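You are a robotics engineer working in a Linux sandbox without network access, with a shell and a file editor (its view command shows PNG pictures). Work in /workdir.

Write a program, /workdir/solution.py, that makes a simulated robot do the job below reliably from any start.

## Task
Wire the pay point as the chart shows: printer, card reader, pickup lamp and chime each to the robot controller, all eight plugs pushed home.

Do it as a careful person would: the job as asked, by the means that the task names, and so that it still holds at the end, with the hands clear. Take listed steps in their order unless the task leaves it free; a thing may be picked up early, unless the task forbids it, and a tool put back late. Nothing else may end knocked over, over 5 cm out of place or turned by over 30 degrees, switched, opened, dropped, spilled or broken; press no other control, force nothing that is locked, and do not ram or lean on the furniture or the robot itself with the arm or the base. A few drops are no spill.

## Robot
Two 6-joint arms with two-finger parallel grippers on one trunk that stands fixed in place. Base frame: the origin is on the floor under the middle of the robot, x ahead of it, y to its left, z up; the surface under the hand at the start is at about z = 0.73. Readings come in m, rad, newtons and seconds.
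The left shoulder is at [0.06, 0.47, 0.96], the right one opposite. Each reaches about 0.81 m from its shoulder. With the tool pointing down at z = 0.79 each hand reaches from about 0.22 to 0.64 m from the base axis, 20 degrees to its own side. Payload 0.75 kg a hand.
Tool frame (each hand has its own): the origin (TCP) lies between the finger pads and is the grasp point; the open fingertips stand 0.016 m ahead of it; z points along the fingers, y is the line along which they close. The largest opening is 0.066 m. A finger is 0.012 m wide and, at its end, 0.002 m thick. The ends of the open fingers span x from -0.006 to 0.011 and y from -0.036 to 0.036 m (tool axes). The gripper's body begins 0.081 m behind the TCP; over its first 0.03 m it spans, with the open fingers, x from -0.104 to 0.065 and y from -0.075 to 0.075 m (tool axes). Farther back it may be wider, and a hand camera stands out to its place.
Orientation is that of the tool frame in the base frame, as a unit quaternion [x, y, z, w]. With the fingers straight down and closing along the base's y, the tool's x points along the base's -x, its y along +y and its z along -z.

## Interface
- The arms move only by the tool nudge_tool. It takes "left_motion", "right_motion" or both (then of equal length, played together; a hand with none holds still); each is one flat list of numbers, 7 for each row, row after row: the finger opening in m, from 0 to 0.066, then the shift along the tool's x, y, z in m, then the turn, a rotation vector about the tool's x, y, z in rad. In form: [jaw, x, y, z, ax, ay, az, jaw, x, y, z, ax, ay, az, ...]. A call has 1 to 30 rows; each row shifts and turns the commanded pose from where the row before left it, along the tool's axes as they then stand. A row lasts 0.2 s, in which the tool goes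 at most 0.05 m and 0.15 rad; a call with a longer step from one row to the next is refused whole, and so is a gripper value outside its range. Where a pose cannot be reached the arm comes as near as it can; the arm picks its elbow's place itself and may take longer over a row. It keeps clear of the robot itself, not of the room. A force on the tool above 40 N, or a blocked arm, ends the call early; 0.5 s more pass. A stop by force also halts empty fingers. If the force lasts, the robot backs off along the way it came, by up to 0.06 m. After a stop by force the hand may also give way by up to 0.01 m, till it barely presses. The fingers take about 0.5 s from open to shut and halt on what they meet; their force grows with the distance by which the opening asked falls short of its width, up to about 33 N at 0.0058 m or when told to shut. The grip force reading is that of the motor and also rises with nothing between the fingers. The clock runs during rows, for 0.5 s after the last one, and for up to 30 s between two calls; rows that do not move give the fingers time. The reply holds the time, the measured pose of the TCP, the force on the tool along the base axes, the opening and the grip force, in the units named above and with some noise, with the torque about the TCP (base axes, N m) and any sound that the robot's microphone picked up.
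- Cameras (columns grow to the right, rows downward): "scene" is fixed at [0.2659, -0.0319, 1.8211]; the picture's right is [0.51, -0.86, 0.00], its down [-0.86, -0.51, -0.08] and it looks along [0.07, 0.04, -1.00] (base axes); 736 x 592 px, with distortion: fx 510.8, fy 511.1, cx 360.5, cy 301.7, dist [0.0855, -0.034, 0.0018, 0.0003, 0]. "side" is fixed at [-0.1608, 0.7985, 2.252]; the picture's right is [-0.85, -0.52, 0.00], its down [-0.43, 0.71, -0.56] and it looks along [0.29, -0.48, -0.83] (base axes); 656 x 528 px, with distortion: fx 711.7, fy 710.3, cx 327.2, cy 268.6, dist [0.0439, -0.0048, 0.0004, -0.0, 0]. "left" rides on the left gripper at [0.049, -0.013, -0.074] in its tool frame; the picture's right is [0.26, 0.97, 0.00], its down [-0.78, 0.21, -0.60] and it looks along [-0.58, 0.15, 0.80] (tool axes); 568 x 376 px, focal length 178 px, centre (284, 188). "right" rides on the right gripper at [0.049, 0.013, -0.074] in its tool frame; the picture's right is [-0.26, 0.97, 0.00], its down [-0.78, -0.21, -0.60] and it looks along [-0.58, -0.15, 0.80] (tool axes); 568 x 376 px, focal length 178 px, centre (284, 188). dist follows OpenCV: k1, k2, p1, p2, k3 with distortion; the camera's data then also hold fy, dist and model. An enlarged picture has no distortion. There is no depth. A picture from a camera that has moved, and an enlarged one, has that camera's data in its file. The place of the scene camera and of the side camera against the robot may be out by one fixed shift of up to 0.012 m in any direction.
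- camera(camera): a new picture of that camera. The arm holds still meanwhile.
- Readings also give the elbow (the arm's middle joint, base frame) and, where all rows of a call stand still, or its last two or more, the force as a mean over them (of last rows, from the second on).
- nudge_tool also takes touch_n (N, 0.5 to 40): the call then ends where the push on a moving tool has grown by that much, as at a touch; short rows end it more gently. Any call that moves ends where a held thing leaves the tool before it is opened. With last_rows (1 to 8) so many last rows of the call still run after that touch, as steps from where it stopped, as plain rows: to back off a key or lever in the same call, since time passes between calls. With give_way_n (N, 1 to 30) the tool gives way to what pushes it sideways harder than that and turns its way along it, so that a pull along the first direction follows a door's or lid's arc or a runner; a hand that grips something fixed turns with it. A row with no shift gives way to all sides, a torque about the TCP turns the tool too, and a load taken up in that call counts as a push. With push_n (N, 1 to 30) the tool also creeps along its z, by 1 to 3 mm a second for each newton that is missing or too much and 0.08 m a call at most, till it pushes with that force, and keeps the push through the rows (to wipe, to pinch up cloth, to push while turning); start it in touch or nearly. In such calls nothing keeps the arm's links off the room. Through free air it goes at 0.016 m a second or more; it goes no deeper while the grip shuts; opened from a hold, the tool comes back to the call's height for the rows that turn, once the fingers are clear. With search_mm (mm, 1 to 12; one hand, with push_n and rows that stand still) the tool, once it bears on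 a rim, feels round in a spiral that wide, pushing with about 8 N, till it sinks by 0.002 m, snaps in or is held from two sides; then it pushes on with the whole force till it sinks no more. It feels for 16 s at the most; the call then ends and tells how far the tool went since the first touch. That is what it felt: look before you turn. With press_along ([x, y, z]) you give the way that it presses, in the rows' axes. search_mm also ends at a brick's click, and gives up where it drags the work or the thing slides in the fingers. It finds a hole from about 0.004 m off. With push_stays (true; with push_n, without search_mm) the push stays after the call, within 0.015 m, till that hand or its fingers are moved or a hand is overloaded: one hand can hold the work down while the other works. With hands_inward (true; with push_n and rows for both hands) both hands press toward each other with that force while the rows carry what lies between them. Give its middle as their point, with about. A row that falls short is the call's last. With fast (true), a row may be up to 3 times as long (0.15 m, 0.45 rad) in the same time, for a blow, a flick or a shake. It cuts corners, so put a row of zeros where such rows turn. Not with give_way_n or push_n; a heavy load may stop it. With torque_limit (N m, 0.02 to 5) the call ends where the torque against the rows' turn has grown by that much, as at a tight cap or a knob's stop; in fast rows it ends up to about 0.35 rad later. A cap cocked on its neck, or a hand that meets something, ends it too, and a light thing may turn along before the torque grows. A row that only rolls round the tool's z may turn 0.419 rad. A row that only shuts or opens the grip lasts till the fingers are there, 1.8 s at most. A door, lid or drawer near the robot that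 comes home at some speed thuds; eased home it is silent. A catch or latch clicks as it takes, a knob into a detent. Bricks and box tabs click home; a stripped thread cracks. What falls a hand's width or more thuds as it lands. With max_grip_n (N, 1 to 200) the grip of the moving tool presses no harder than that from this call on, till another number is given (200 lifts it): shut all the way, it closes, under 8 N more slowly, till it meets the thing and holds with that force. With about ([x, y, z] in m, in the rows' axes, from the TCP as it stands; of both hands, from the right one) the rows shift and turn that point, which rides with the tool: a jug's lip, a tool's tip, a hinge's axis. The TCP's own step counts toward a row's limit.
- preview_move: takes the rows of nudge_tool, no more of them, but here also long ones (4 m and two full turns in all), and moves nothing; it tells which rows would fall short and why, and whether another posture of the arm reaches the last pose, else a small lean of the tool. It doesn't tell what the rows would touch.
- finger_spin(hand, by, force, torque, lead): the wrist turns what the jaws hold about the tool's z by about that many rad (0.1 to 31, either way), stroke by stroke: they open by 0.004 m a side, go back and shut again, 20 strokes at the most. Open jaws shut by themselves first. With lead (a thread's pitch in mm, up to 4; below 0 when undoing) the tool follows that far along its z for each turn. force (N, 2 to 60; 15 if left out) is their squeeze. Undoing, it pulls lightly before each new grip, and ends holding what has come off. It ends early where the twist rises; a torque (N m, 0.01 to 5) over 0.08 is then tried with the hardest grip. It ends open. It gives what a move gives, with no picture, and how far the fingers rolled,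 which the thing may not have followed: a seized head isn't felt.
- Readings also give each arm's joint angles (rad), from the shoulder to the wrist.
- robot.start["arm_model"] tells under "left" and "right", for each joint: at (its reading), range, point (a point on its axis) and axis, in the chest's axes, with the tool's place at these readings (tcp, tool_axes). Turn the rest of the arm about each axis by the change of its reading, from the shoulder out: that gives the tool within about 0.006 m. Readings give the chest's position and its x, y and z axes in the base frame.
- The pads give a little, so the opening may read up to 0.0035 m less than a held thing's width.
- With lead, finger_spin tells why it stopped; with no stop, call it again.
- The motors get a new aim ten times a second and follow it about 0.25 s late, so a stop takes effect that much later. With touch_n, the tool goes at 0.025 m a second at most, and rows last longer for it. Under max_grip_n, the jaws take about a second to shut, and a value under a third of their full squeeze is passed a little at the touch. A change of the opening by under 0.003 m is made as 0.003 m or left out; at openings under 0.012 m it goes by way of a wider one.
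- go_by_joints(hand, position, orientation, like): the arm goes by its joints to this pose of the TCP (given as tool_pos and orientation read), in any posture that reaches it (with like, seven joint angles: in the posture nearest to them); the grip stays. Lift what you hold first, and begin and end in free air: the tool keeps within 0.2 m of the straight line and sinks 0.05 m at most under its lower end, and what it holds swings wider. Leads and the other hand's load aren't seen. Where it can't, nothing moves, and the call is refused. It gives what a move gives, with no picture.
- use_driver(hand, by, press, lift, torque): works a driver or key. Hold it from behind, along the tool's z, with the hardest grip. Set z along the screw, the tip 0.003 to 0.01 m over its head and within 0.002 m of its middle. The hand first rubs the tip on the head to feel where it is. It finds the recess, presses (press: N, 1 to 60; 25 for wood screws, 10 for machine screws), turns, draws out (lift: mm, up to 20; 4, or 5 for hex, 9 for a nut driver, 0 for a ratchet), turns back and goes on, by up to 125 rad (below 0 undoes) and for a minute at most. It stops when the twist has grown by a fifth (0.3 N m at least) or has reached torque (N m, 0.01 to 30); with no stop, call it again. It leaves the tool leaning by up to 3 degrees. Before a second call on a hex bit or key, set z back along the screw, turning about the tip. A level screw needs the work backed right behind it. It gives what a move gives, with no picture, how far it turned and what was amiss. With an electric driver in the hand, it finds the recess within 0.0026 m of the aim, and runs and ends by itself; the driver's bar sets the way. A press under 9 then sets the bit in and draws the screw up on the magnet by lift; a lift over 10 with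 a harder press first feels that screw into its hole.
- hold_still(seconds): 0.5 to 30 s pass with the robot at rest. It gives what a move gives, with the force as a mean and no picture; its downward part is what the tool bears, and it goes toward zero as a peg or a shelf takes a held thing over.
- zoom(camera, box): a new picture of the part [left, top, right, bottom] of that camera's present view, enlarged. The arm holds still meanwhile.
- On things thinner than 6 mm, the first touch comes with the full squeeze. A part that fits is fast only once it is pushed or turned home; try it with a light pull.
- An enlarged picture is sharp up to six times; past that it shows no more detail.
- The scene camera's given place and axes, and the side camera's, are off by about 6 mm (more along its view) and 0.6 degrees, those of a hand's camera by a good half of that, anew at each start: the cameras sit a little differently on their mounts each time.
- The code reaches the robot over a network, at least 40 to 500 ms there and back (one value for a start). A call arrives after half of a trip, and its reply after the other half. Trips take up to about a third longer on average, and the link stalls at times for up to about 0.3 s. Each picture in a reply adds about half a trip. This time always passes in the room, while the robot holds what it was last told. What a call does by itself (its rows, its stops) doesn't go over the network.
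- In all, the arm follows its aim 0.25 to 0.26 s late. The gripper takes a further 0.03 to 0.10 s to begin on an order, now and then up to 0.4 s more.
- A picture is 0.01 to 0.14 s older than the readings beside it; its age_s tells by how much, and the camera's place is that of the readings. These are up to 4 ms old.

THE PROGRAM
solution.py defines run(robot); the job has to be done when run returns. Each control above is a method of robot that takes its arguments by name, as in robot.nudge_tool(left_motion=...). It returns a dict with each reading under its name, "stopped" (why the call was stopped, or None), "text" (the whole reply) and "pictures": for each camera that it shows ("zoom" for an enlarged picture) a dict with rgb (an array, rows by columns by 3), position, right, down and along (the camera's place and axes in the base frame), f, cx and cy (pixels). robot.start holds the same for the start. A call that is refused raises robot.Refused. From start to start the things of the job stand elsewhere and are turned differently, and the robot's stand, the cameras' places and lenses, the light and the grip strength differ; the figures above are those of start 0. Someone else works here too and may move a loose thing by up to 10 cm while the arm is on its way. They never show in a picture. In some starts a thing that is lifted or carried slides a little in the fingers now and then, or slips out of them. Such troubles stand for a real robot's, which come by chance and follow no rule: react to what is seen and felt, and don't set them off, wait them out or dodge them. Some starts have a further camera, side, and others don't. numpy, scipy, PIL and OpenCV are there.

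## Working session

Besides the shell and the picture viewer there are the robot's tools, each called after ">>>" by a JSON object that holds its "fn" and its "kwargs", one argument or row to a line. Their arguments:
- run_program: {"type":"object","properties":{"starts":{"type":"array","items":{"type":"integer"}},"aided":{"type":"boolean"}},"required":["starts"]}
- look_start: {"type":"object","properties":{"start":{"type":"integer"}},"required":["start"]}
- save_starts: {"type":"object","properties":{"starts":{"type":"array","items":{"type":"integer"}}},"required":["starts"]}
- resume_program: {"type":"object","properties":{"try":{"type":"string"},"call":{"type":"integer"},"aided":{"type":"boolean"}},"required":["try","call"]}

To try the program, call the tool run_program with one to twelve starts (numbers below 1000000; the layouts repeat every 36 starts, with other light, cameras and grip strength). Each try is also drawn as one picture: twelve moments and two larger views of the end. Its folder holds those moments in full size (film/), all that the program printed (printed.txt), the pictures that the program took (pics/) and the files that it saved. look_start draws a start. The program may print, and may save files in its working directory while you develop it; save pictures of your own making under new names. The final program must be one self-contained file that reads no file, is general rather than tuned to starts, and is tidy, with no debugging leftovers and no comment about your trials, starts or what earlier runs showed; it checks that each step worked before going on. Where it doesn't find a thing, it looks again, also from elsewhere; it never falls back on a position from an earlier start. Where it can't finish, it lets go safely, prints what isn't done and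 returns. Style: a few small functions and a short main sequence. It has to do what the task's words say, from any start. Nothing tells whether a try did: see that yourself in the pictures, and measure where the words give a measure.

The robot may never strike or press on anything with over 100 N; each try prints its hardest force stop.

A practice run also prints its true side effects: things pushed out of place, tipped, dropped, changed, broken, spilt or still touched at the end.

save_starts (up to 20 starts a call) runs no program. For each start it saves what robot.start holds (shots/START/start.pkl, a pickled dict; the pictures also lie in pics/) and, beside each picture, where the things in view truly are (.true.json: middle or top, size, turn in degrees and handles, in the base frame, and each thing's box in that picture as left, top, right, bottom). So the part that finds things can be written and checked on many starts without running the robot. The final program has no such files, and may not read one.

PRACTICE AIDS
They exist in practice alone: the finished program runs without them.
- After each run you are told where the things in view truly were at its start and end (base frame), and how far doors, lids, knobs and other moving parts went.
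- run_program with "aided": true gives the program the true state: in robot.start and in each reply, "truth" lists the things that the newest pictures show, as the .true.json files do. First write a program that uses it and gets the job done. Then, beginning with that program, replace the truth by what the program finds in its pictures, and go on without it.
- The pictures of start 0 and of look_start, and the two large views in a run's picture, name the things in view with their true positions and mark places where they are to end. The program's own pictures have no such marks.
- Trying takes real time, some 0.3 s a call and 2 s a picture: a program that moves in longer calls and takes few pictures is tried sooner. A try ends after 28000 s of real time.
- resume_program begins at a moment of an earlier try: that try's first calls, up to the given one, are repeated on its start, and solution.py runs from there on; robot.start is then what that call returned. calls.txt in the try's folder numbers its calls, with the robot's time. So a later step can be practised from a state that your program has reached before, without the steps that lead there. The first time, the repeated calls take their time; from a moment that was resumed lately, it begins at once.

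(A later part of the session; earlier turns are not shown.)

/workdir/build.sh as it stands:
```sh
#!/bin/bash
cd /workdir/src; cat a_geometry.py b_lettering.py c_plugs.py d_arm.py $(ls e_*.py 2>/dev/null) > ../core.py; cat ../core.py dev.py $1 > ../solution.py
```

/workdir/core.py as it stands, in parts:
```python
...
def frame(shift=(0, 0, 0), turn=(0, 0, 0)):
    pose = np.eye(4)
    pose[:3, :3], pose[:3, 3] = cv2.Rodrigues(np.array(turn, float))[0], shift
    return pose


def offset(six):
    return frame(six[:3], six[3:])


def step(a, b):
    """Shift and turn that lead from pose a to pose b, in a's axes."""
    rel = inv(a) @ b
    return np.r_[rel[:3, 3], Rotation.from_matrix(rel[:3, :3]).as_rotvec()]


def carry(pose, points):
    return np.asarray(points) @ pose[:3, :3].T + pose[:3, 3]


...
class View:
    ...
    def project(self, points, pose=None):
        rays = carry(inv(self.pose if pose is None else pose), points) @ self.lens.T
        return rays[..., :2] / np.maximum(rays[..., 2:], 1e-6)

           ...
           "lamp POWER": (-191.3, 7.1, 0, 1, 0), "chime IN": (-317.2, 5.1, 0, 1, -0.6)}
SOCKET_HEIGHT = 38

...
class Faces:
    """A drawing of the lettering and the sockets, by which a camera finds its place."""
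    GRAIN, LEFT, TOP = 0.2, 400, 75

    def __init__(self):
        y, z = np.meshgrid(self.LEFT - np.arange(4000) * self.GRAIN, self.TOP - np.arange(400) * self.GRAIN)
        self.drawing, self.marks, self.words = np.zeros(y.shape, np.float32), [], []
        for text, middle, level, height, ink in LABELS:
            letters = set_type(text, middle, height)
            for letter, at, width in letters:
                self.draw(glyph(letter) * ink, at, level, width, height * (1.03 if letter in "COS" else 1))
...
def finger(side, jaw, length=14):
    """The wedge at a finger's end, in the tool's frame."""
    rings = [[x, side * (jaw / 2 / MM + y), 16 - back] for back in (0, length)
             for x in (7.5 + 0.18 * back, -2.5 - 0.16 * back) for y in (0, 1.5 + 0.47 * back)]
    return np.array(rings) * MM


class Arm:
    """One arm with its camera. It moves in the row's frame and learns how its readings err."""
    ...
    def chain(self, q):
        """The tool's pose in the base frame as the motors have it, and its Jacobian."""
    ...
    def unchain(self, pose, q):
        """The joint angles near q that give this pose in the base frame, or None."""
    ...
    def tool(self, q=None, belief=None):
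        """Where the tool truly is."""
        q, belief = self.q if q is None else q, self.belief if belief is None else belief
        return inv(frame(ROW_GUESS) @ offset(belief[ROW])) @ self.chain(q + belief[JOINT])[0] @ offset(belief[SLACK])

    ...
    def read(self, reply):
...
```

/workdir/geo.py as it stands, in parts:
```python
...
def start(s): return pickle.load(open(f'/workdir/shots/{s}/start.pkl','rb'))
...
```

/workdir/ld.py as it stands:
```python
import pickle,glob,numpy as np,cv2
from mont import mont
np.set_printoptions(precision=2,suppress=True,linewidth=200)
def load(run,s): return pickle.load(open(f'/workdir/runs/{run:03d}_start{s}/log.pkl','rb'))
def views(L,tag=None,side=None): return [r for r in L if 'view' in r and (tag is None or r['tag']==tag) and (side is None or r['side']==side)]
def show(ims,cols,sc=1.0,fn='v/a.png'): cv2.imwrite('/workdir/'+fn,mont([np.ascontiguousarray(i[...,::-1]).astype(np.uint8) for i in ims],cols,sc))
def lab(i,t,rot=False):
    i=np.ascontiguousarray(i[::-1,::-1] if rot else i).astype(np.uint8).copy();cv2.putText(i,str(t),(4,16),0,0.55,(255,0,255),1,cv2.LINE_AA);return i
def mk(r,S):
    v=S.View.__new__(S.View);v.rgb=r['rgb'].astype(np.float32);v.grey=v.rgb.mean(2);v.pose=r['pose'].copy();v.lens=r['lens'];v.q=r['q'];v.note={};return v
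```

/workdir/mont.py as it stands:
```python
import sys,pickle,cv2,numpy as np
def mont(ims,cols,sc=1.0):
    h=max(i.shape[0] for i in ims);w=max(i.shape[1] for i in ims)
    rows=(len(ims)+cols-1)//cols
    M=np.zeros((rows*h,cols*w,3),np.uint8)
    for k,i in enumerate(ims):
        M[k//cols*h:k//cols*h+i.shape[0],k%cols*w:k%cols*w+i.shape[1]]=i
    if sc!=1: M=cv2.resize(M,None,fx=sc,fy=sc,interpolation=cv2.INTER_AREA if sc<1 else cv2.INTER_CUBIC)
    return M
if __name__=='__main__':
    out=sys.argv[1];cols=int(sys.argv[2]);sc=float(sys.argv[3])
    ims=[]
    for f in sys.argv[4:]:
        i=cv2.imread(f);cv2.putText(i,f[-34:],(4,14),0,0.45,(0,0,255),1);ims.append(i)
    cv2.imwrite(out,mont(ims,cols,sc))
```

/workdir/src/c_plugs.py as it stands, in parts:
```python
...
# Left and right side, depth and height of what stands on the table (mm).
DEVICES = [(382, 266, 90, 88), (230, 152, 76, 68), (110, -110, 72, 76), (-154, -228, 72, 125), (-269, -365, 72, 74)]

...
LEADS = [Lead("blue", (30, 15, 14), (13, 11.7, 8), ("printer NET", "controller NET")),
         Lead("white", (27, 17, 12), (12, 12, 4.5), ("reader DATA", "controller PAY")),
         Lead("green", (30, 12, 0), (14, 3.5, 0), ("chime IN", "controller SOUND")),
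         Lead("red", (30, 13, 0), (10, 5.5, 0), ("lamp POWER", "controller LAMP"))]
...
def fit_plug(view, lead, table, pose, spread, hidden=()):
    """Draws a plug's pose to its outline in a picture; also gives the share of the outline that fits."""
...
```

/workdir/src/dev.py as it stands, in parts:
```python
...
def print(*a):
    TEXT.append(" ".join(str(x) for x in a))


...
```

View /workdir/v/a.png

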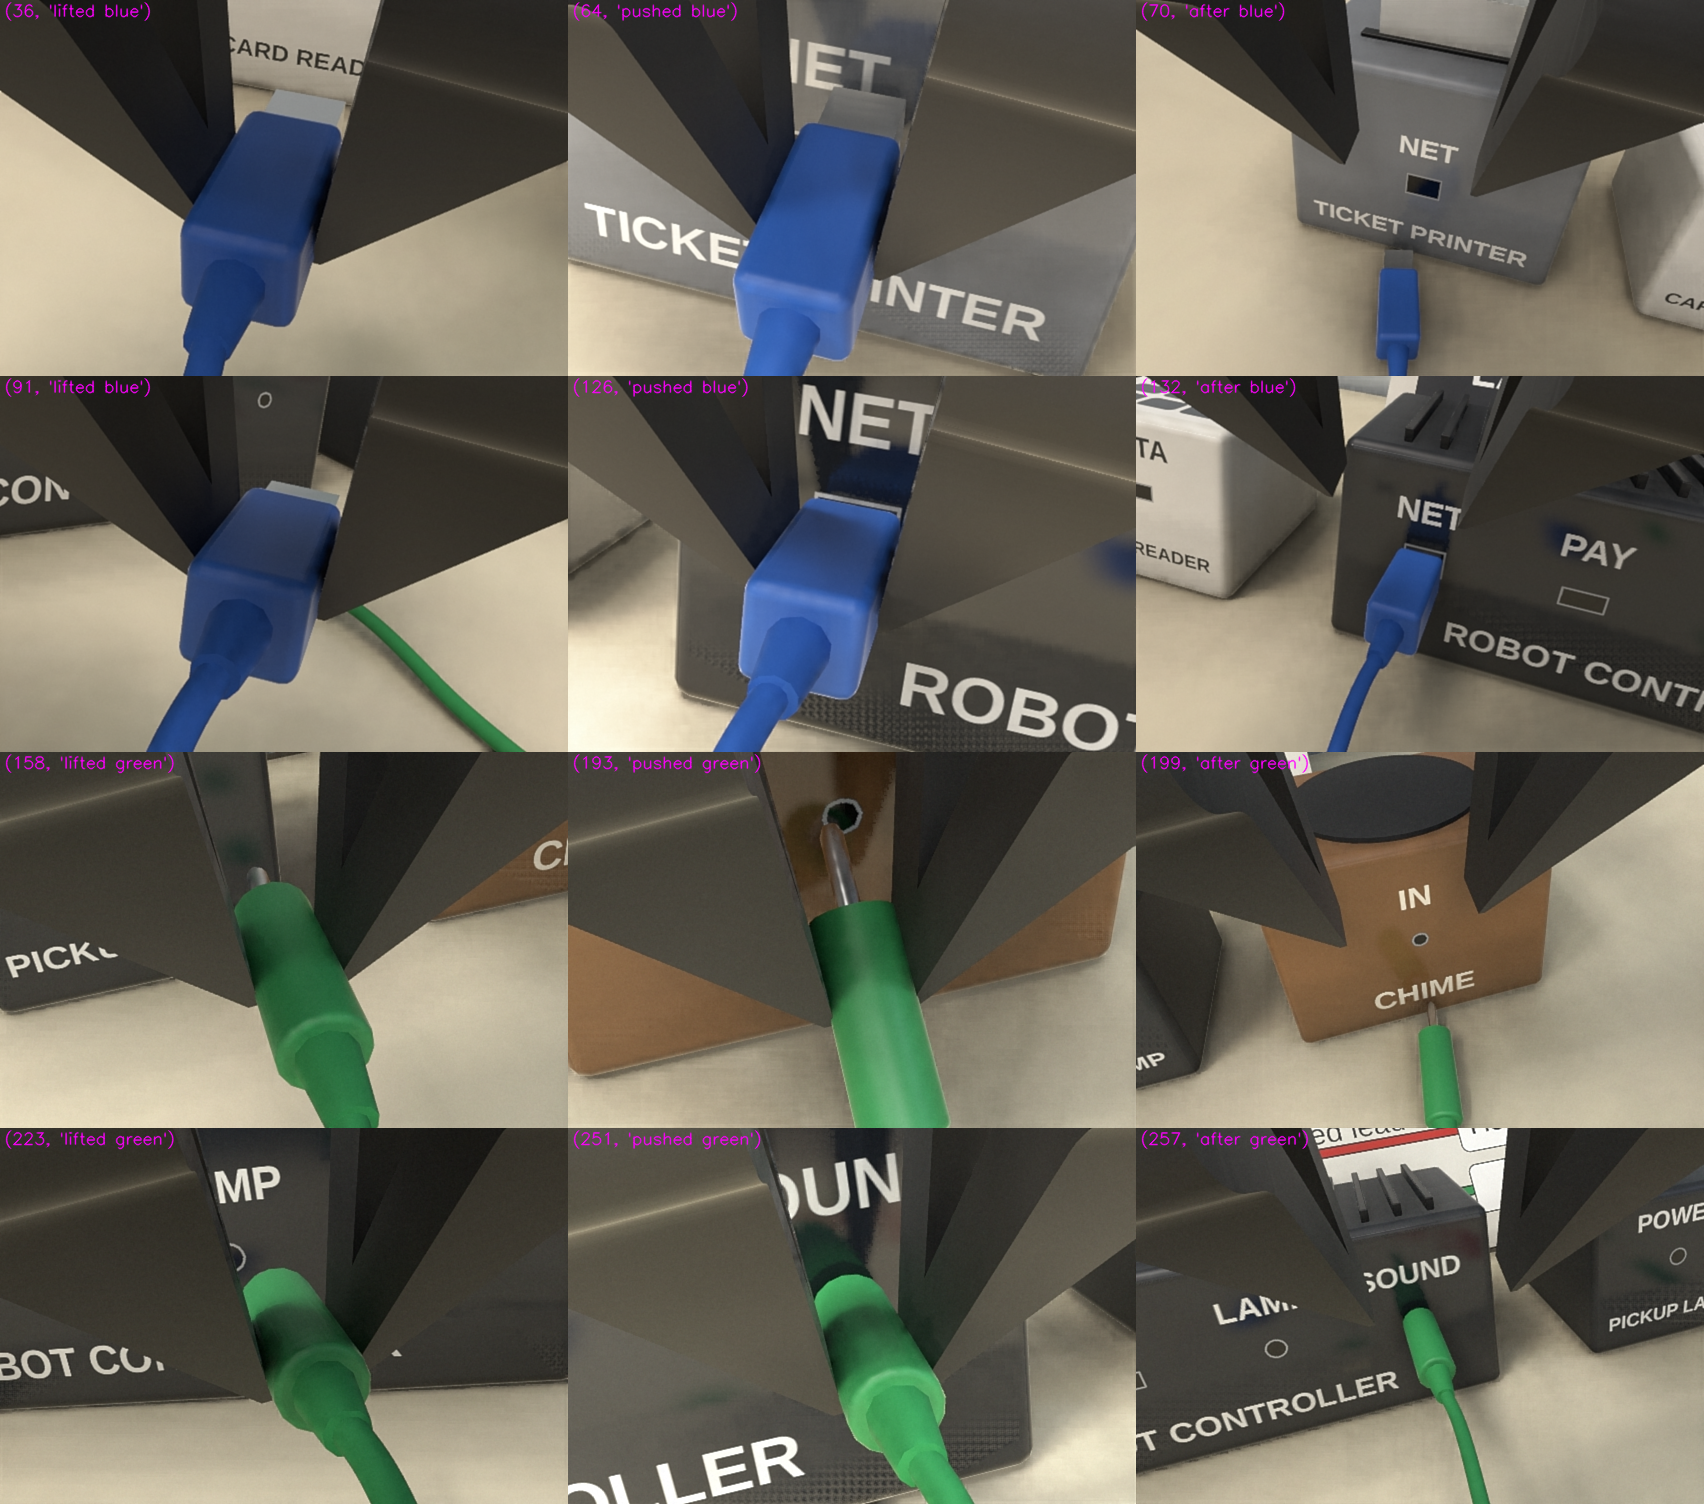

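```bash
cd /workdir && cat > dyn.py <<'E'
from ld import *
import core as S,geo
from scipy.spatial.transform import Rotation as Rot
class R: pass
def series(run,s,side,start=None):
    L=load(run,s);r=R();r.start=start or geo.start(s);a=S.Arm(r,side,None);cmd=a.chain(a.q)[0];qc=a.q;out=[];valid=True
    for e in L:
        if e.get('call')=='nudge_tool' and side+'_motion' in e['args']:
            rows=np.reshape(e['args'][side+'_motion'],(-1,7));path=[]
            for w in rows:
                cmd=cmd@S.offset(w[1:]);x=a.unchain(cmd,qc);qc=qc if x is None else x;path.append(qc)
            a.read(e['reply'])
            if 'push_n' in e['args'] or e['reply']['stopped']:
                valid='now the measured' in (e['reply']['stopped'] or '')
                cmd=a.chain(a.q)[0];qc=a.q
            out.append(dict(n=e['n'],kind='move',rows=len(rows),qc=qc,q=a.q,valid=valid,t=e['reply']['time_s'],path=np.array(path),F=a.force,reply=e['reply']))
        elif 'view' in e and e['side']==side: out.append(dict(n=e['view'],kind='pic',qc=qc,q=e['q'],valid=valid,rows=0))
    return a,out
if __name__=='__main__':
    np.set_printoptions(precision=1,floatmode='fixed',formatter={'float':lambda x:'%6.1f'%x})
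    a,o=series(7,0,'right')
    for p,e in zip(o,o[1:]):
        if 130<e['n']<178: print(e['n'],e['kind'][:3],e['rows'],'dc',(e['qc']-p['qc'])*1000,'dq',(e['q']-p['q'])*1000,'lag',(e['qc']-e['q'])*1000)
E
python3 dyn.py
```

```text
131 mov 3 dc [   0.0    0.0    0.0    0.0    0.0    0.0] dq [  -8.9   -5.9    3.5    5.0    2.4   -4.4] lag [  12.4    3.6   -3.6   -6.9    8.3   10.7]
132 mov 6 dc [ 545.6  372.7 -279.7 -159.4   39.0  587.5] dq [ 556.6  365.3 -263.7 -171.8   38.9  597.0] lag [   1.5   10.9  -19.6    5.5    8.4    1.2]
133 pic 0 dc [   0.0    0.0    0.0    0.0    0.0    0.0] dq [  -1.3    2.2   -1.5   -0.6   -0.6   -2.3] lag [   2.8    8.7  -18.1    6.1    9.0    3.4]
134 mov 10 dc [-535.0  782.6 -216.0   78.7 -749.3 -566.8] dq [-533.2  782.5 -227.5   99.9 -732.4 -573.4] lag [   0.9    8.8   -6.7  -15.1   -8.0   10.0]
135 pic 0 dc [   0.0    0.0    0.0    0.0    0.0    0.0] dq [  -0.7    2.9   -1.9  -11.3   -2.4    4.0] lag [   1.6    6.0   -4.8   -3.8   -5.6    6.1]
136 pic 0 dc [   0.0    0.0    0.0    0.0    0.0    0.0] dq [   0.0   -0.0   -0.1   -2.0   -0.2    1.0] lag [   1.6    6.0   -4.7   -1.7   -5.4    5.1]
137 mov 3 dc [   0.0    0.0    0.0    0.0    0.0    0.0] dq [   0.3   -1.1    0.4    5.0   -4.9    0.0] lag [   1.3    7.1   -5.1   -6.7   -0.5    5.0]
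138 mov 2 dc [  15.9   73.9   39.8  -82.2  -92.5   64.0] dq [   7.2   71.1   28.9  -69.8  -88.5   49.0] lag [  10.0    9.9    5.8  -19.1   -4.5   20.1]
139 mov 1 dc [ -17.9   -1.1    0.3  -13.9   -2.0   15.8] dq [   0.1    1.6    1.0  -36.0   -3.5   40.2] lag [  -8.1    7.2    5.0    3.1   -3.0   -4.3]
140 pic 0 dc [   0.0    0.0    0.0    0.0    0.0    0.0] dq [  -0.6    1.7   -1.3   -2.9    0.4    1.6] lag [  -7.5    5.6    6.3    6.0   -3.3   -6.0]
141 pic 0 dc [   0.0    0.0    0.0    0.0    0.0    0.0] dq [  -0.2   -0.0    0.0    0.3    0.2   -0.4] lag [  -7.2    5.6    6.3    5.6   -3.5   -5.6]
142 mov 1 dc [  -3.9   34.1  -25.5    5.7  -30.0  -14.2] dq [  -5.1   30.6  -11.2   12.6  -28.9  -18.1] lag [  -6.1    9.1   -8.1   -1.2   -4.6   -1.6]
143 mov 1 dc [  17.9    5.1   21.5  -18.0   -4.5   18.2] dq [   2.8    7.5    6.0   -8.3  -11.2    6.0] lag [   9.1    6.7    7.4  -10.9    2.1   10.6]
144 mov 1 dc [  -0.8    5.1    1.0   -4.1    9.7    5.3] dq [   0.8    5.5   -0.0  -12.4   11.8   11.0] lag [   7.5    6.3    8.5   -2.7   -0.1    4.9]
145 mov 1 dc [ -17.2    0.7    0.5    9.2  -18.3   -9.0] dq [  -1.0    0.3   -1.2   -0.4   -8.8    4.4] lag [  -8.7    6.7   10.2    7.0   -9.6   -8.5]
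146 mov 3 dc [   0.0    0.0    0.0    0.0    0.0    0.0] dq [  -0.1    1.3    0.6    0.9   -0.1    1.3] lag [  -8.7    5.4    9.6    6.1   -9.5   -9.8]
147 pic 0 dc [   0.0    0.0    0.0    0.0    0.0    0.0] dq [  -1.3    2.5   -2.4    0.8    0.5   -3.1] lag [  -7.4    2.8   12.0    5.3  -10.0   -6.7]
148 mov 3 dc [  38.8 -188.9   83.4   45.6   95.1  -31.8] dq [  21.6 -168.2   82.2   53.7   88.6  -36.3] lag [   9.8  -17.9   13.2   -2.8   -3.5   -2.2]
149 pic 0 dc [   0.0    0.0    0.0    0.0    0.0    0.0] dq [  -1.9    0.0   -0.6    4.9    1.6   -7.1] lag [  11.6  -17.9   13.8   -7.7   -5.2    4.9]
150 mov 4 dc [-168.5  -64.1  155.5  -98.5 -101.0  109.4] dq [-151.5  -70.8  164.8  -93.3 -101.2  100.3] lag [  -5.3  -11.2    4.4  -12.8   -5.0   13.9]
151 mov 1 dc [ -12.5   88.8  -84.4   27.1   14.7  -32.8] dq [ -10.0   66.2  -70.2   21.1   12.3  -18.4] lag [  -7.7   11.4   -9.9   -6.8   -2.7   -0.5]
152 mov 1 dc [  18.0    0.5    0.3  -14.3  -14.0    0.8] dq [   2.8    3.6   -3.0    3.2  -18.9  -12.2] lag [   7.5    8.4   -6.5  -24.3    2.3   12.6]
153 mov 1 dc [ -18.0  -30.0   21.5  -11.6   14.0   13.1] dq [  -2.6   -7.9   12.8  -30.2    8.5   19.8] lag [  -7.9  -13.8    2.2   -5.7    7.8    5.9]
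154 mov 1 dc [   0.9   30.0  -22.0   18.1    3.4  -13.9] dq [  -0.6    4.8   -9.4   14.3    9.3   -0.5] lag [  -6.4   11.4  -10.4   -1.9    1.8   -7.5]
155 mov 1 dc [  17.1   -0.1    0.2    4.0  -14.1   -6.6] dq [   7.4    6.9   -8.8   15.0   -3.6  -24.1] lag [   3.3    4.4   -1.4  -12.9   -8.7    9.9]
156 mov 1 dc [ -18.0  -30.0   21.9  -14.1   -2.3   17.6] dq [ -10.0   -8.8   14.8   -2.4  -11.3    1.9] lag [  -4.7  -16.7    5.7  -24.6    0.3   25.7]
157 pic 0 dc [   0.0    0.0    0.0    0.0    0.0    0.0] dq [  -1.8    1.3   -0.7   -0.5   -0.6   -0.3] lag [  -3.0  -18.1    6.3  -24.1    0.9   26.0]
158 pic 0 dc [   0.0    0.0    0.0    0.0    0.0    0.0] dq [  -0.0   -0.0    0.0   -0.2    0.0    0.3] lag [  -3.0  -18.1    6.3  -24.0    0.9   25.6]
159 mov 1 dc [  -8.9   54.1  -70.8   39.8   35.4  -41.9] dq [  -6.1   26.0  -53.5   24.4   31.0  -21.7] lag [  -5.8   10.0  -11.0   -8.6    5.3    5.4]
160 mov 1 dc [  18.2  -30.0   -0.5   -0.3    0.0   -3.8] dq [   6.4   -0.5   -9.9    6.9   10.3   -9.5] lag [   6.0  -19.5   -1.6  -15.7   -5.0   11.0]
161 mov 1 dc [ -18.1   -0.8   21.9  -14.4  -13.9   14.7] dq [  -6.5   -4.5   16.7   -8.0  -22.0    3.6] lag [  -5.6  -15.9    3.6  -22.1    3.1   22.2]
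162 mov 1 dc [  17.9   30.1  -22.1    1.7   14.1    1.3] dq [   7.2    8.1  -11.9  -14.9   17.7   20.3] lag [   5.1    6.2   -6.6   -5.6   -0.5    3.2]
163 mov 1 dc [ -17.9  -30.1   22.1   15.2  -14.1  -17.7] dq [  -3.7   -4.2    7.7   14.1  -11.9   -6.5] lag [  -9.1  -19.7    7.8   -4.5   -2.7   -8.0]
164 mov 1 dc [   0.1   -0.3  -22.0    2.1   14.0  -12.0] dq [  -1.4   -3.3   -6.5    3.1   12.8  -16.2] lag [  -7.7  -16.7   -7.6   -5.5   -1.6   -3.7]
165 pic 0 dc [   0.0    0.0    0.0    0.0    0.0    0.0] dq [  -1.4    2.0   -2.1    5.9   -0.1   -9.1] lag [  -6.2  -18.6   -5.5  -11.4   -1.5    5.4]
166 pic 0 dc [   0.0    0.0    0.0    0.0    0.0    0.0] dq [  -0.1   -0.2   -0.1   -0.3   -0.1    0.3] lag [  -6.2  -18.4   -5.4  -11.1   -1.4    5.1]
167 mov 1 dc [  -4.2   42.3  -25.0   14.2   11.3  -18.5] dq [  -3.4   15.1  -17.1    6.5    0.3   -8.9] lag [  -7.0    8.8  -13.3   -3.4    9.6   -4.5]
168 mov 1 dc [  18.2  -29.9   -2.0    1.7    4.0   13.4] dq [   7.0    0.9  -13.3    1.2   16.1    5.6] lag [   4.2  -22.1   -1.9   -2.9   -2.4    3.3]
169 mov 1 dc [ -18.1   -2.5   21.8   -0.5  -13.8  -13.8] dq [  -6.4   -4.3    8.6    5.2  -15.7  -11.1] lag [  -7.5  -20.2   11.2   -8.6   -0.6    0.6]
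170 mov 1 dc [  17.8   29.9    2.9  -14.4   13.9   14.5] dq [   5.5    3.4    4.8  -14.9   11.0    9.8] lag [   4.7    6.4    9.3   -8.1    2.2    5.4]
171 mov 1 dc [ -17.6  -29.9  -22.4   15.0  -13.9   -1.6] dq [  -3.0   -5.9   -7.2   19.3   -3.6    0.0] lag [  -9.8  -17.6   -5.9  -12.4   -8.0    3.7]
172 mov 1 dc [  -1.5   30.0   21.9  -15.2   -3.5    0.0] dq [  -2.4    3.6    3.8   -1.9   -5.6   -7.8] lag [  -8.9    8.8   12.2  -25.6   -5.9   11.6]
173 pic 0 dc [   0.0    0.0    0.0    0.0    0.0    0.0] dq [  -0.8    4.0   -1.2   -1.9    2.4   -1.0] lag [  -8.1    4.8   13.4  -23.7   -8.3   12.6]
174 pic 0 dc [   0.0    0.0    0.0    0.0    0.0    0.0] dq [  -0.2    0.3   -0.1    0.1    0.2   -0.3] lag [  -7.9    4.5   13.5  -23.8   -8.4   12.9]
175 mov 2 dc [  -2.0    6.2  -12.5    7.1    5.5   -9.2] dq [  -1.9    4.4    0.6    6.8    3.8  -12.3] lag [  -8.0    6.3    0.5  -23.6   -6.7   16.0]
176 mov 2 dc [  -2.0    6.3  -12.6    6.9    5.6   -9.0] dq [  -4.8    6.1  -11.5   10.9    6.0  -15.2] lag [  -5.2    6.5   -0.6  -27.5   -7.1   22.1]
177 mov 2 dc [  -2.6    8.4  -16.9    8.9    7.5  -11.7] dq [   1.2    7.1   -9.9   -0.7   10.5    2.7] lag [  -9.0    7.8   -7.5  -17.9  -10.1    7.8]
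```

```bash
cd /workdir && cat > t2.py <<'E'
from dyn import *
for s in (0,5):
  L=load(7,s)
  for side in('left','right'):
    r=R();r.start=geo.start(s);a=S.Arm(r,side,None);last=None;D=[];Q=[]
    for e in L:
        if e.get('call')=='nudge_tool': last=e['reply']
        if 'view' in e and e['side']==side and last:
            T=S.frame(last[side+'_tool_pos'],Rot.from_quat(last[side+'_orientation']).as_rotvec())
            D.append(S.step(T,a.chain(e['q'])[0])*1000)
            a.read(last);Q.append((np.array(last[side+'_joint angles'])[a.USED]-e['q'])*1000);last=None
    D=np.array(D);print(s,side,'mean',np.median(D,0),'sd',np.median(abs(D-np.median(D,0)),0)*1.5);print('    joints-picq',np.median(Q,0),np.std(Q,0))
print({k:v for k,v in [e for e in L if e.get('call')=='nudge_tool'][30]['reply'].items() if k not in('truth',)})
print([e for e in L if e.get('call')=='camera'][0]['reply'].keys())
print([e for e in L if e.get('call')=='zoom'][0]['reply'].keys())
E
python3 t2.py; cat runs/007_start0/pics/*_zoom.json | head -c 600
```

```text
0 left mean [-0.01 -0.23 -0.15 -0.33 -0.22  0.62] sd [0.56 0.59 0.34 1.07 1.5  1.56]
    joints-picq [-0.25  0.41 -1.42  0.8   1.04 -0.53] [1.01 1.64 2.33 2.2  2.29 1.44]
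0 right mean [-0.05 -0.45  0.54  0.62  0.68 -1.49] sd [0.33 0.47 0.25 1.49 1.33 1.18]
    joints-picq [ 0.72 -1.71  1.64  0.52 -0.55  0.96] [0.74 1.43 1.57 3.04 1.44 2.3 ]
5 left mean [ 0.19 -0.11  0.04 -2.03  0.19  0.47] sd [0.43 0.45 0.28 1.25 1.74 1.07]
    joints-picq [-1.15 -0.99  1.49  1.46 -2.61 -1.87] [0.81 1.3  2.04 3.08 2.34 2.77]
5 right mean [-0.18  0.33 -0.85 -1.06  0.68  0.15] sd [0.27 0.24 0.44 1.4  1.14 1.59]
    joints-picq [-0.19  1.59 -0.59 -3.79 -1.54  3.62] [0.85 1.63 1.91 1.93 1.55 1.77]
{'stopped': None, 'text': "time_s: 50.1\nleft_tool_pos: [0.5028, 0.2685, 0.7859]\nleft_orientation: [-0.016, 0.981, -0.012, 0.195]\nleft_ft_force: [-2.4, 1.3, 0.4]\nleft_torque: [-0.01, 0.02, 0.0]\nleft_width: 0.0138\nleft_grip_force: 30.1\nleft_joint angles: [0.496, 0.548, 0.0, 1.822, -0.393, 0.445, 0.853]\nleft_elbow: [0.2422, 0.372, 1.1851]\nright_tool_pos: [0.2755, -0.3995, 1.0215]\nright_orientation: [-0.023, 0.986, 0.0, 0.168]\nright_ft_force: [0.9, 1.6, -0.4]\nright_torque: [-0.04, 0.0, -0.02]\nright_width: 0.0659\nright_grip_force: 0.1\nright_joint angles: [0.431, -0.651, 0.0, 2.304, -0.141, 1.182, 0.419]\nright_elbow: [-0.0621, -0.526, 1.2348]\nleft joints allow a turn about the tool's z of: [3.84, -2.094]\nchest position: [-0.0, 0.0001, 0.9601]\nchest axes: [[1.0, 0.0, 0.0], [0.0, 1.0, 0.0], [0.0, 0.0, 1.0]]", 'time_s': 50.1, 'left_tool_pos': [0.5028, 0.2685, 0.7859], 'left_orientation': [-0.016, 0.981, -0.012, 0.195], 'left_ft_force': [-2.4, 1.3, 0.4], 'left_torque': [-0.01, 0.02, 0.0], 'left_width': 0.0138, 'left_grip_force': 30.1, 'left_joint angles': [0.496, 0.548, 0.0, 1.822, -0.393, 0.445, 0.853], 'left_elbow': [0.2422, 0.372, 1.1851], 'right_tool_pos': [0.2755, -0.3995, 1.0215], 'right_orientation': [-0.023, 0.986, 0.0, 0.168], 'right_ft_force': [0.9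, 1.6, -0.4], 'right_torque': [-0.04, 0.0, -0.02], 'right_width': 0.0659, 'right_grip_force': 0.1, 'right_joint angles': [0.431, -0.651, 0.0, 2.304, -0.141, 1.182, 0.419], 'right_elbow': [-0.0621, -0.526, 1.2348], "left joints allow a turn about the tool's z of": [3.84, -2.094], 'chest position': [-0.0, 0.0001, 0.9601], 'chest axes': [[1.0, 0.0, 0.0], [0.0, 1.0, 0.0], [0.0, 0.0, 1.0]]}
dict_keys(['stopped', 'text', 'taken', 'truth'])
dict_keys(['stopped', 'text', '2.59 times; it has an f, cx and cy of its own', 'truth'])
{"position": [0.2837, 0.1976, 0.96], "right": [-0.2554, 0.9668, 0.0036], "down": [0.78, 0.2038, 0.5916], "along": [0.5713, 0.1539, -0.8062], "f": 460.5, "cx": 286.6, "cy": 236.0, "age_s": 0.042}{"position": [0.2937, 0.1975, 0.9317], "right": [-0.1997, 0.9677, -0.154], "down": [0.2964, 0.2094, 0.9318], "along": [0.9339, 0.1404, -0.3286], "f": 355.2, "cx": 302.0, "cy": 280.0, "age_s": 0.041}{"position": [0.3086, 0.0312, 0.8695], "right": [-0.1314, 0.982, -0.1355], "down": [0.1916, 0.1593, 0.9685], "along": [0.9727, 0.1013, -0.2091], "f": 355.2, "cx": 306.0, "cy": 260.0, "age_s": 0.027}{"position
```

```bash
cd /workdir && cat > t2.py <<'E'
from dyn import *
L=load(7,5)
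np.set_printoptions(precision=4)
for e in [e for e in L if e.get('call')=='nudge_tool'][14:26]:
    r=e['reply'];print(r['right_tool_pos'],r['right_orientation'],r['right_joint angles'],r['right_ft_force'])
import json
for n in range(56,66):
    try: print(n,json.load(open(glob.glob(f'runs/007_start5/pics/{n:03d}_*.json')[0]))['position'])
    except Exception as e: pass
E
python3 t2.py
```

```text
[0.2758, -0.399, 1.0219] [-0.023, 0.986, 0.001, 0.168] [0.433, -0.649, 0.0, 2.302, -0.141, 1.182, 0.419] [2.0, 0.0, 1.1]
[0.2758, -0.3991, 1.0219] [-0.023, 0.986, 0.001, 0.168] [0.433, -0.649, 0.0, 2.302, -0.141, 1.182, 0.419] [0.2, 0.6, 0.4]
[0.2758, -0.3991, 1.0218] [-0.023, 0.986, 0.0, 0.168] [0.433, -0.649, 0.0, 2.302, -0.141, 1.182, 0.419] [1.0, 0.6, -0.5]
[0.2757, -0.3991, 1.0218] [-0.023, 0.986, 0.0, 0.168] [0.433, -0.649, 0.0, 2.302, -0.141, 1.182, 0.419] [0.9, 0.9, -0.3]
[0.2757, -0.3992, 1.0217] [-0.023, 0.986, 0.0, 0.168] [0.433, -0.649, 0.0, 2.302, -0.141, 1.182, 0.419] [0.2, 1.0, 0.1]
[0.2756, -0.3992, 1.0217] [-0.023, 0.986, 0.0, 0.168] [0.433, -0.649, 0.0, 2.302, -0.141, 1.182, 0.419] [-0.1, 0.7, 0.5]
[0.2756, -0.3992, 1.0217] [-0.023, 0.986, 0.0, 0.168] [0.433, -0.649, 0.0, 2.302, -0.141, 1.182, 0.419] [0.8, -0.3, 0.0]
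[0.2756, -0.3993, 1.0216] [-0.023, 0.986, 0.0, 0.168] [0.431, -0.649, 0.0, 2.304, -0.141, 1.182, 0.419] [0.0, -0.4, 0.7]
[0.2755, -0.3993, 1.0216] [-0.023, 0.986, 0.0, 0.168] [0.431, -0.649, 0.0, 2.304, -0.141, 1.182, 0.419] [1.1, 0.4, 0.3]
[0.2755, -0.3993, 1.0216] [-0.023, 0.986, 0.0, 0.168] [0.431, -0.651, 0.0, 2.304, -0.141, 1.182, 0.419] [0.4, 1.1, -0.1]
[0.2756, -0.3994, 1.0215] [-0.023, 0.986, 0.0, 0.168] [0.431, -0.651, 0.0, 2.304, -0.141, 1.182, 0.419] [0.5, -0.2, 1.3]
[0.2755, -0.3994, 1.0215] [-0.023, 0.986, 0.0, 0.168] [0.431, -0.651, 0.0, 2.304, -0.141, 1.182, 0.419] [0.1, 0.4, 0.2]
61 [0.4286, 0.2591, 0.8337]
62 [0.4286, 0.2591, 0.8337]
```

```bash
cd /workdir && python3 - <<'E'
import re
p='/workdir/src/b_lettering.py';s=open(p).read()
s=s.replace('11.65,','15.65,').replace('11.7,','15.7,').replace('56.4,','60.4,').replace('56.35,','60.35,').replace('56.45,','60.45,').replace('56.3,','60.3,').replace('SOCKET_HEIGHT = 38','SOCKET_HEIGHT = 42').replace('0.2, 400, 75','0.2, 400, 79')
open(p,'w').write(s)
p='/workdir/src/c_plugs.py';s=open(p).read()
s=s.replace('[(382, 266, 90, 88), (230, 152, 76, 68), (110, -110, 72, 76), (-154, -228, 72, 125), (-269, -365, 72, 74)]','[(382, 266, 90, 92), (230, 152, 76, 72), (110, -110, 72, 80), (-154, -228, 72, 129), (-269, -365, 72, 78)]')
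open(p,'w').write(s)
E
./build.sh exp3.py; cat > t3.py <<'E'
from ld import *
import core as S
from core import *
ims=[]
G=frame([0,0,0.004])
for s in (5,0):
  L=load(7,s);tables={h:np.median(views(L,'',h)[0]['rgb'][:120].reshape(-1,3),0) for h in('left','right')}
  for r in views(L):
    t=r['tag'].split()
    if len(t)<2 or t[0] not in('lying','grasped','lifted','standoff'): continue
    lead=[l for l in LEADS if l.colour==t[1]][0];v=mk(r,S);v.pose=G@v.pose;tool=G@r['tool']
    if t[0]=='lying': P=G@r['plug'];hid=[];sp=np.array([.004,.004,.004,.01,.01,.2]);last=None
    else:
        P=tool@(r['held'] if last is None else last)
        if last is None: P[2,3]=lead.height/2
        hid=[carry(tool,finger(k,lead.width,40)) for k in(-1,1)];sp=np.array([.004,.002,.004,.02,.1,.02])
    for k in range(2): P,q=fit_plug(v,lead,tables[r['side']],P,sp,hid)
    h=inv(tool)@P
    if t[0]!='lying': last=h
    print(s,r['view'],r['tag'],'%.2f'%q,P[:3,3]*1000,np.degrees(Rotation.from_matrix(P[:3,:3]).as_rotvec()),'' if t[0]=='lying' else ('held',h[:3,3]*1000,np.degrees(np.arctan2(h[2,0],-h[0,0])).round(2)))
    if s==5 and (t[0]=='grasped' or (t[0]=='standoff' and r['view']%8==3) or t[0]=='lifted'):
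        i=r['rgb'].copy()
        for part in(lead.body,lead.tip,lead.boot): cv2.polylines(i,[cv2.convexHull((v.project(carry(P,part))*16).round().astype(np.int32))],True,(255,0,255),1,cv2.LINE_AA,4)
        for u in v.dbg[0][v.dbg[1]]: cv2.circle(i,tuple(u.round().astype(int).tolist()),1,(255,255,0),-1)
        for f in hid: cv2.polylines(i,[cv2.convexHull((v.project(f)).round().astype(np.int32))],True,(0,255,255))
        ims.append(lab(i,(r['view'],r['tag']),1))
show(ims[:9],3)
E
python3 t3.py
```

```text
5 22 lying blue 0.99 [-93.37 172.68   5.38] [ 2.09 -0.18 -2.78] 
5 28 lying blue 0.72 [-91.92 173.53   4.6 ] [ 5.08 -1.96 -2.88] 
5 34 grasped blue 0.95 [-93.44 174.52   7.09] [-1.49 -1.23 -1.41] ('held', array([-10.72,   0.48,  16.7 ]), np.float64(20.4))
5 36 lifted blue 0.96 [-116.13  174.51   56.88] [-1.4  -0.79 -1.35] ('held', array([-10.69,   0.49,  16.72]), np.float64(20.72))
5 45 standoff blue 0.93 [-30.79 321.15  45.42] [-1.35 -1.98 -0.18] ('held', array([-10.89,   0.51,  17.07]), np.float64(20.56))
5 53 standoff blue 0.91 [-22.46 328.72  40.73] [-0.02 -1.1   0.06] ('held', array([-10.97,   0.52,  17.09]), np.float64(20.37))
5 61 standoff blue 0.93 [-15.46 322.08  44.81] [-2.49 -2.65 -1.1 ] ('held', array([-11.17,   0.38,  17.11]), np.float64(19.46))
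5 78 lying blue 0.65 [-104.41    3.39    4.4 ] [  3.98  -3.33 -50.28] 
5 83 lying blue 0.67 [-104.16    2.87    5.  ] [  0.14  -2.08 -50.82] 
5 89 grasped blue 0.83 [-101.29    5.01    6.44] [ -0.85  -2.97 -48.65] ('held', array([-8.36,  1.28, 20.63]), np.float64(32.33))
5 91 lifted blue 0.81 [-122.08    6.09   53.8 ] [  0.51  -1.79 -48.22] ('held', array([-7.52,  1.31, 19.57]), np.float64(33.69))
5 100 standoff blue 0.93 [-34.    78.14  41.39] [ 0.51 -1.4   0.18] ('held', array([-7.33,  0.65, 19.07]), np.float64(33.54))
5 108 standoff blue 0.98 [-23.84  76.85  45.08] [ 0.1  -0.13  0.79] ('held', array([-6.42,  0.44, 17.9 ]), np.float64(34.97))
5 116 standoff blue 0.98 [-15.18  81.29  44.93] [ 0.77 -0.76  1.35] ('held', array([-6.59,  0.43, 18.08]), np.float64(34.15))
5 141 lying green 0.94 [ -36.35 -219.71    6.41] [ 0.77 -6.35  1.57] 
5 150 lying green 0.92 [ -36.27 -219.7     6.6 ] [-0.17 -6.73  1.94] 
5 156 grasped green 1.00 [ -37.3  -218.83    7.51] [ 0.41 -3.18  1.31] ('held', array([-8.11,  0.08, 18.04]), np.float64(18.68))
5 158 lifted green 1.00 [ -59.33 -217.37   57.77] [ 0.08 -2.47  0.92] ('held', array([-7.88, -0.1 , 17.81]), np.float64(19.25))
5 167 standoff green 1.00 [ -32.79 -313.79   41.98] [ 0.39 -3.43  0.54] ('held', array([-8.07,  0.03, 18.03]), np.float64(18.77))
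5 175 standoff green 1.00 [ -21.83 -318.15   41.29] [ 0.87 -3.06 -0.95] ('held', array([-8.26,  0.01, 18.33]), np.float64(18.48))
5 183 standoff green 1.00 [ -15.45 -315.39   42.93] [ 0.13 -2.92  0.78] ('held', array([-7.91,  0.12, 17.9 ]), np.float64(19.41))
5 208 lying green 0.98 [-38.36 -50.3    5.86] [ 1.87 -7.6  19.83] 
5 215 lying green 0.99 [-39.4  -50.72   6.48] [ 1.03 -4.   19.73] 
5 221 grasped green 0.98 [-43.05 -47.13   7.26] [ 0.26 -1.26 20.59] ('held', array([-11.36,   0.4 ,  21.17]), np.float64(33.49))
5 223 lifted green 1.00 [-65.67 -49.82  56.11] [-0.17 -0.77 20.39] ('held', array([-11.23,   0.31,  20.82]), np.float64(33.42))
5 232 standoff green 1.00 [-37.66 -76.37  41.9 ] [ 0.33 -0.85  0.7 ] ('held', array([-10.58,   0.5 ,  20.05]), np.float64(34.24))
5 240 standoff green 1.00 [-23.18 -76.8   44.68] [ 0.36 -1.54  0.42] ('held', array([-10.67,   0.45,  20.17]), np.float64(33.71))
5 248 standoff green 1.00 [-19.71 -79.45  41.54] [ 0.47 -0.52  0.77] ('held', array([-10.64,   0.49,  20.08]), np.float64(33.74))
0 20 lying blue 0.92 [-72.28 201.31   5.18] [ 2.92 -0.26 14.21] 
0 26 lying blue 0.88 [-71.95 201.53   5.47] [ 3.3  -0.65 14.24] 
0 32 grasped blue 0.93 [-72.08 199.66   6.38] [-0.67 -0.27 12.77] ('held', array([-9.34,  0.33, 20.36]), np.float64(21.9))
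0 34 lifted blue 0.95 [-96.11 200.04  52.09] [ 0.16  0.15 12.86] ('held', array([-9.42,  0.41, 20.49]), np.float64(21.85))
0 43 standoff blue 0.82 [-33.14 323.31  41.42] [ 0.85 -1.8  -1.61] ('held', array([-10.23,   0.72,  21.58]), np.float64(20.09))
0 51 standoff blue 0.84 [-22.   321.49  40.62] [ 0.84 -1.81 -1.8 ] ('held', array([-10.26,   0.75,  21.61]), np.float64(20.11))
0 59 standoff blue 0.85 [-16.26 321.87  42.53] [ 0.79 -1.38 -1.68] ('held', array([-10.1 ,   0.76,  21.46]), np.float64(20.6))
0 75 lying blue 0.76 [-33.46  37.1    5.18] [  4.37  -2.21 -35.52] 
0 79 lying blue 0.72 [-33.3   36.74   5.64] [  0.61  -1.84 -35.92] 
0 85 grasped blue 0.98 [-29.83  41.73   8.68] [  0.47  -1.37 -36.29] ('held', array([-9.87,  1.58, 21.08]), np.float64(34.0))
0 87 lifted blue 0.89 [-53.6   40.87  53.62] [  0.65  -0.53 -36.59] ('held', array([-10.44,   1.73,  22.05]), np.float64(33.76))
0 97 standoff blue 0.95 [-30.19  80.81  42.77] [ 0.31 -1.88 -1.62] ('held', array([-10.42,   1.34,  21.97]), np.float64(33.23))
0 105 standoff blue 0.95 [-24.3   75.3   42.68] [-0.5  -1.   -1.78] ('held', array([-10.01,   1.28,  21.69]), np.float64(33.8))
0 113 standoff blue 0.98 [-19.42  75.8   41.17] [-0.02 -0.53 -2.17] ('held', array([-9.96,  1.28, 21.46]), np.float64(34.02))
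0 136 lying green 0.92 [ -17.01 -237.46    5.95] [-0.11 -4.5   9.13] 
0 141 lying green 0.92 [ -18.02 -236.91    7.18] [-0.2  -5.43  9.57] 
0 147 grasped green 1.00 [ -18.71 -237.94    7.78] [ 0.01 -3.29  9.07] ('held', array([-11.39,   0.01,  16.17]), np.float64(18.49))
0 149 lifted green 1.00 [ -39.98 -237.92   59.63] [ 0.11 -2.84  9.57] ('held', array([-11.04,   0.33,  15.61]), np.float64(18.64))
0 158 standoff green 1.00 [ -35.58 -318.54   42.73] [ 0.11 -3.43  0.84] ('held', array([-11.09,   0.25,  15.77]), np.float64(18.69))
0 166 standoff green 1.00 [ -21.5  -317.86   44.68] [-0.02 -3.72  0.82] ('held', array([-11.35,   0.13,  16.12]), np.float64(18.27))
0 174 standoff green 1.00 [ -16.77 -317.59   42.15] [ 0.36 -3.48  0.84] ('held', array([-11.28,   0.23,  15.97]), np.float64(18.38))
0 199 lying green 0.98 [-40.75 -72.44   6.26] [ 1.   -7.53 18.55] 
0 205 lying green 0.97 [-42.11 -72.71   6.7 ] [-0.1  -3.59 18.32] 
0 211 grasped green 1.00 [-44.11 -71.41   7.54] [ 0.26 -1.99 19.37] ('held', array([-10.04,   0.39,  20.18]), np.float64(32.93))
0 213 lifted green 1.00 [-66.36 -74.68  57.63] [-0.04 -2.08 19.45] ('held', array([-10.19,   0.45,  20.16]), np.float64(32.25))
0 222 standoff green 0.98 [-35.69 -75.55  45.2 ] [-0.55 -2.39  2.02] ('held', array([-9.68,  0.6 , 19.54]), np.float64(32.86))
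0 230 standoff green 1.00 [-24.05 -78.44  42.59] [-0.36 -2.44  1.5 ] ('held', array([-9.8 ,  0.58, 19.65]), np.float64(32.39))
0 238 standoff green 1.00 [-17.43 -80.7   42.57] [-1.   -2.44  0.65] ('held', array([-9.78,  0.59, 19.63]), np.float64(32.44))
```

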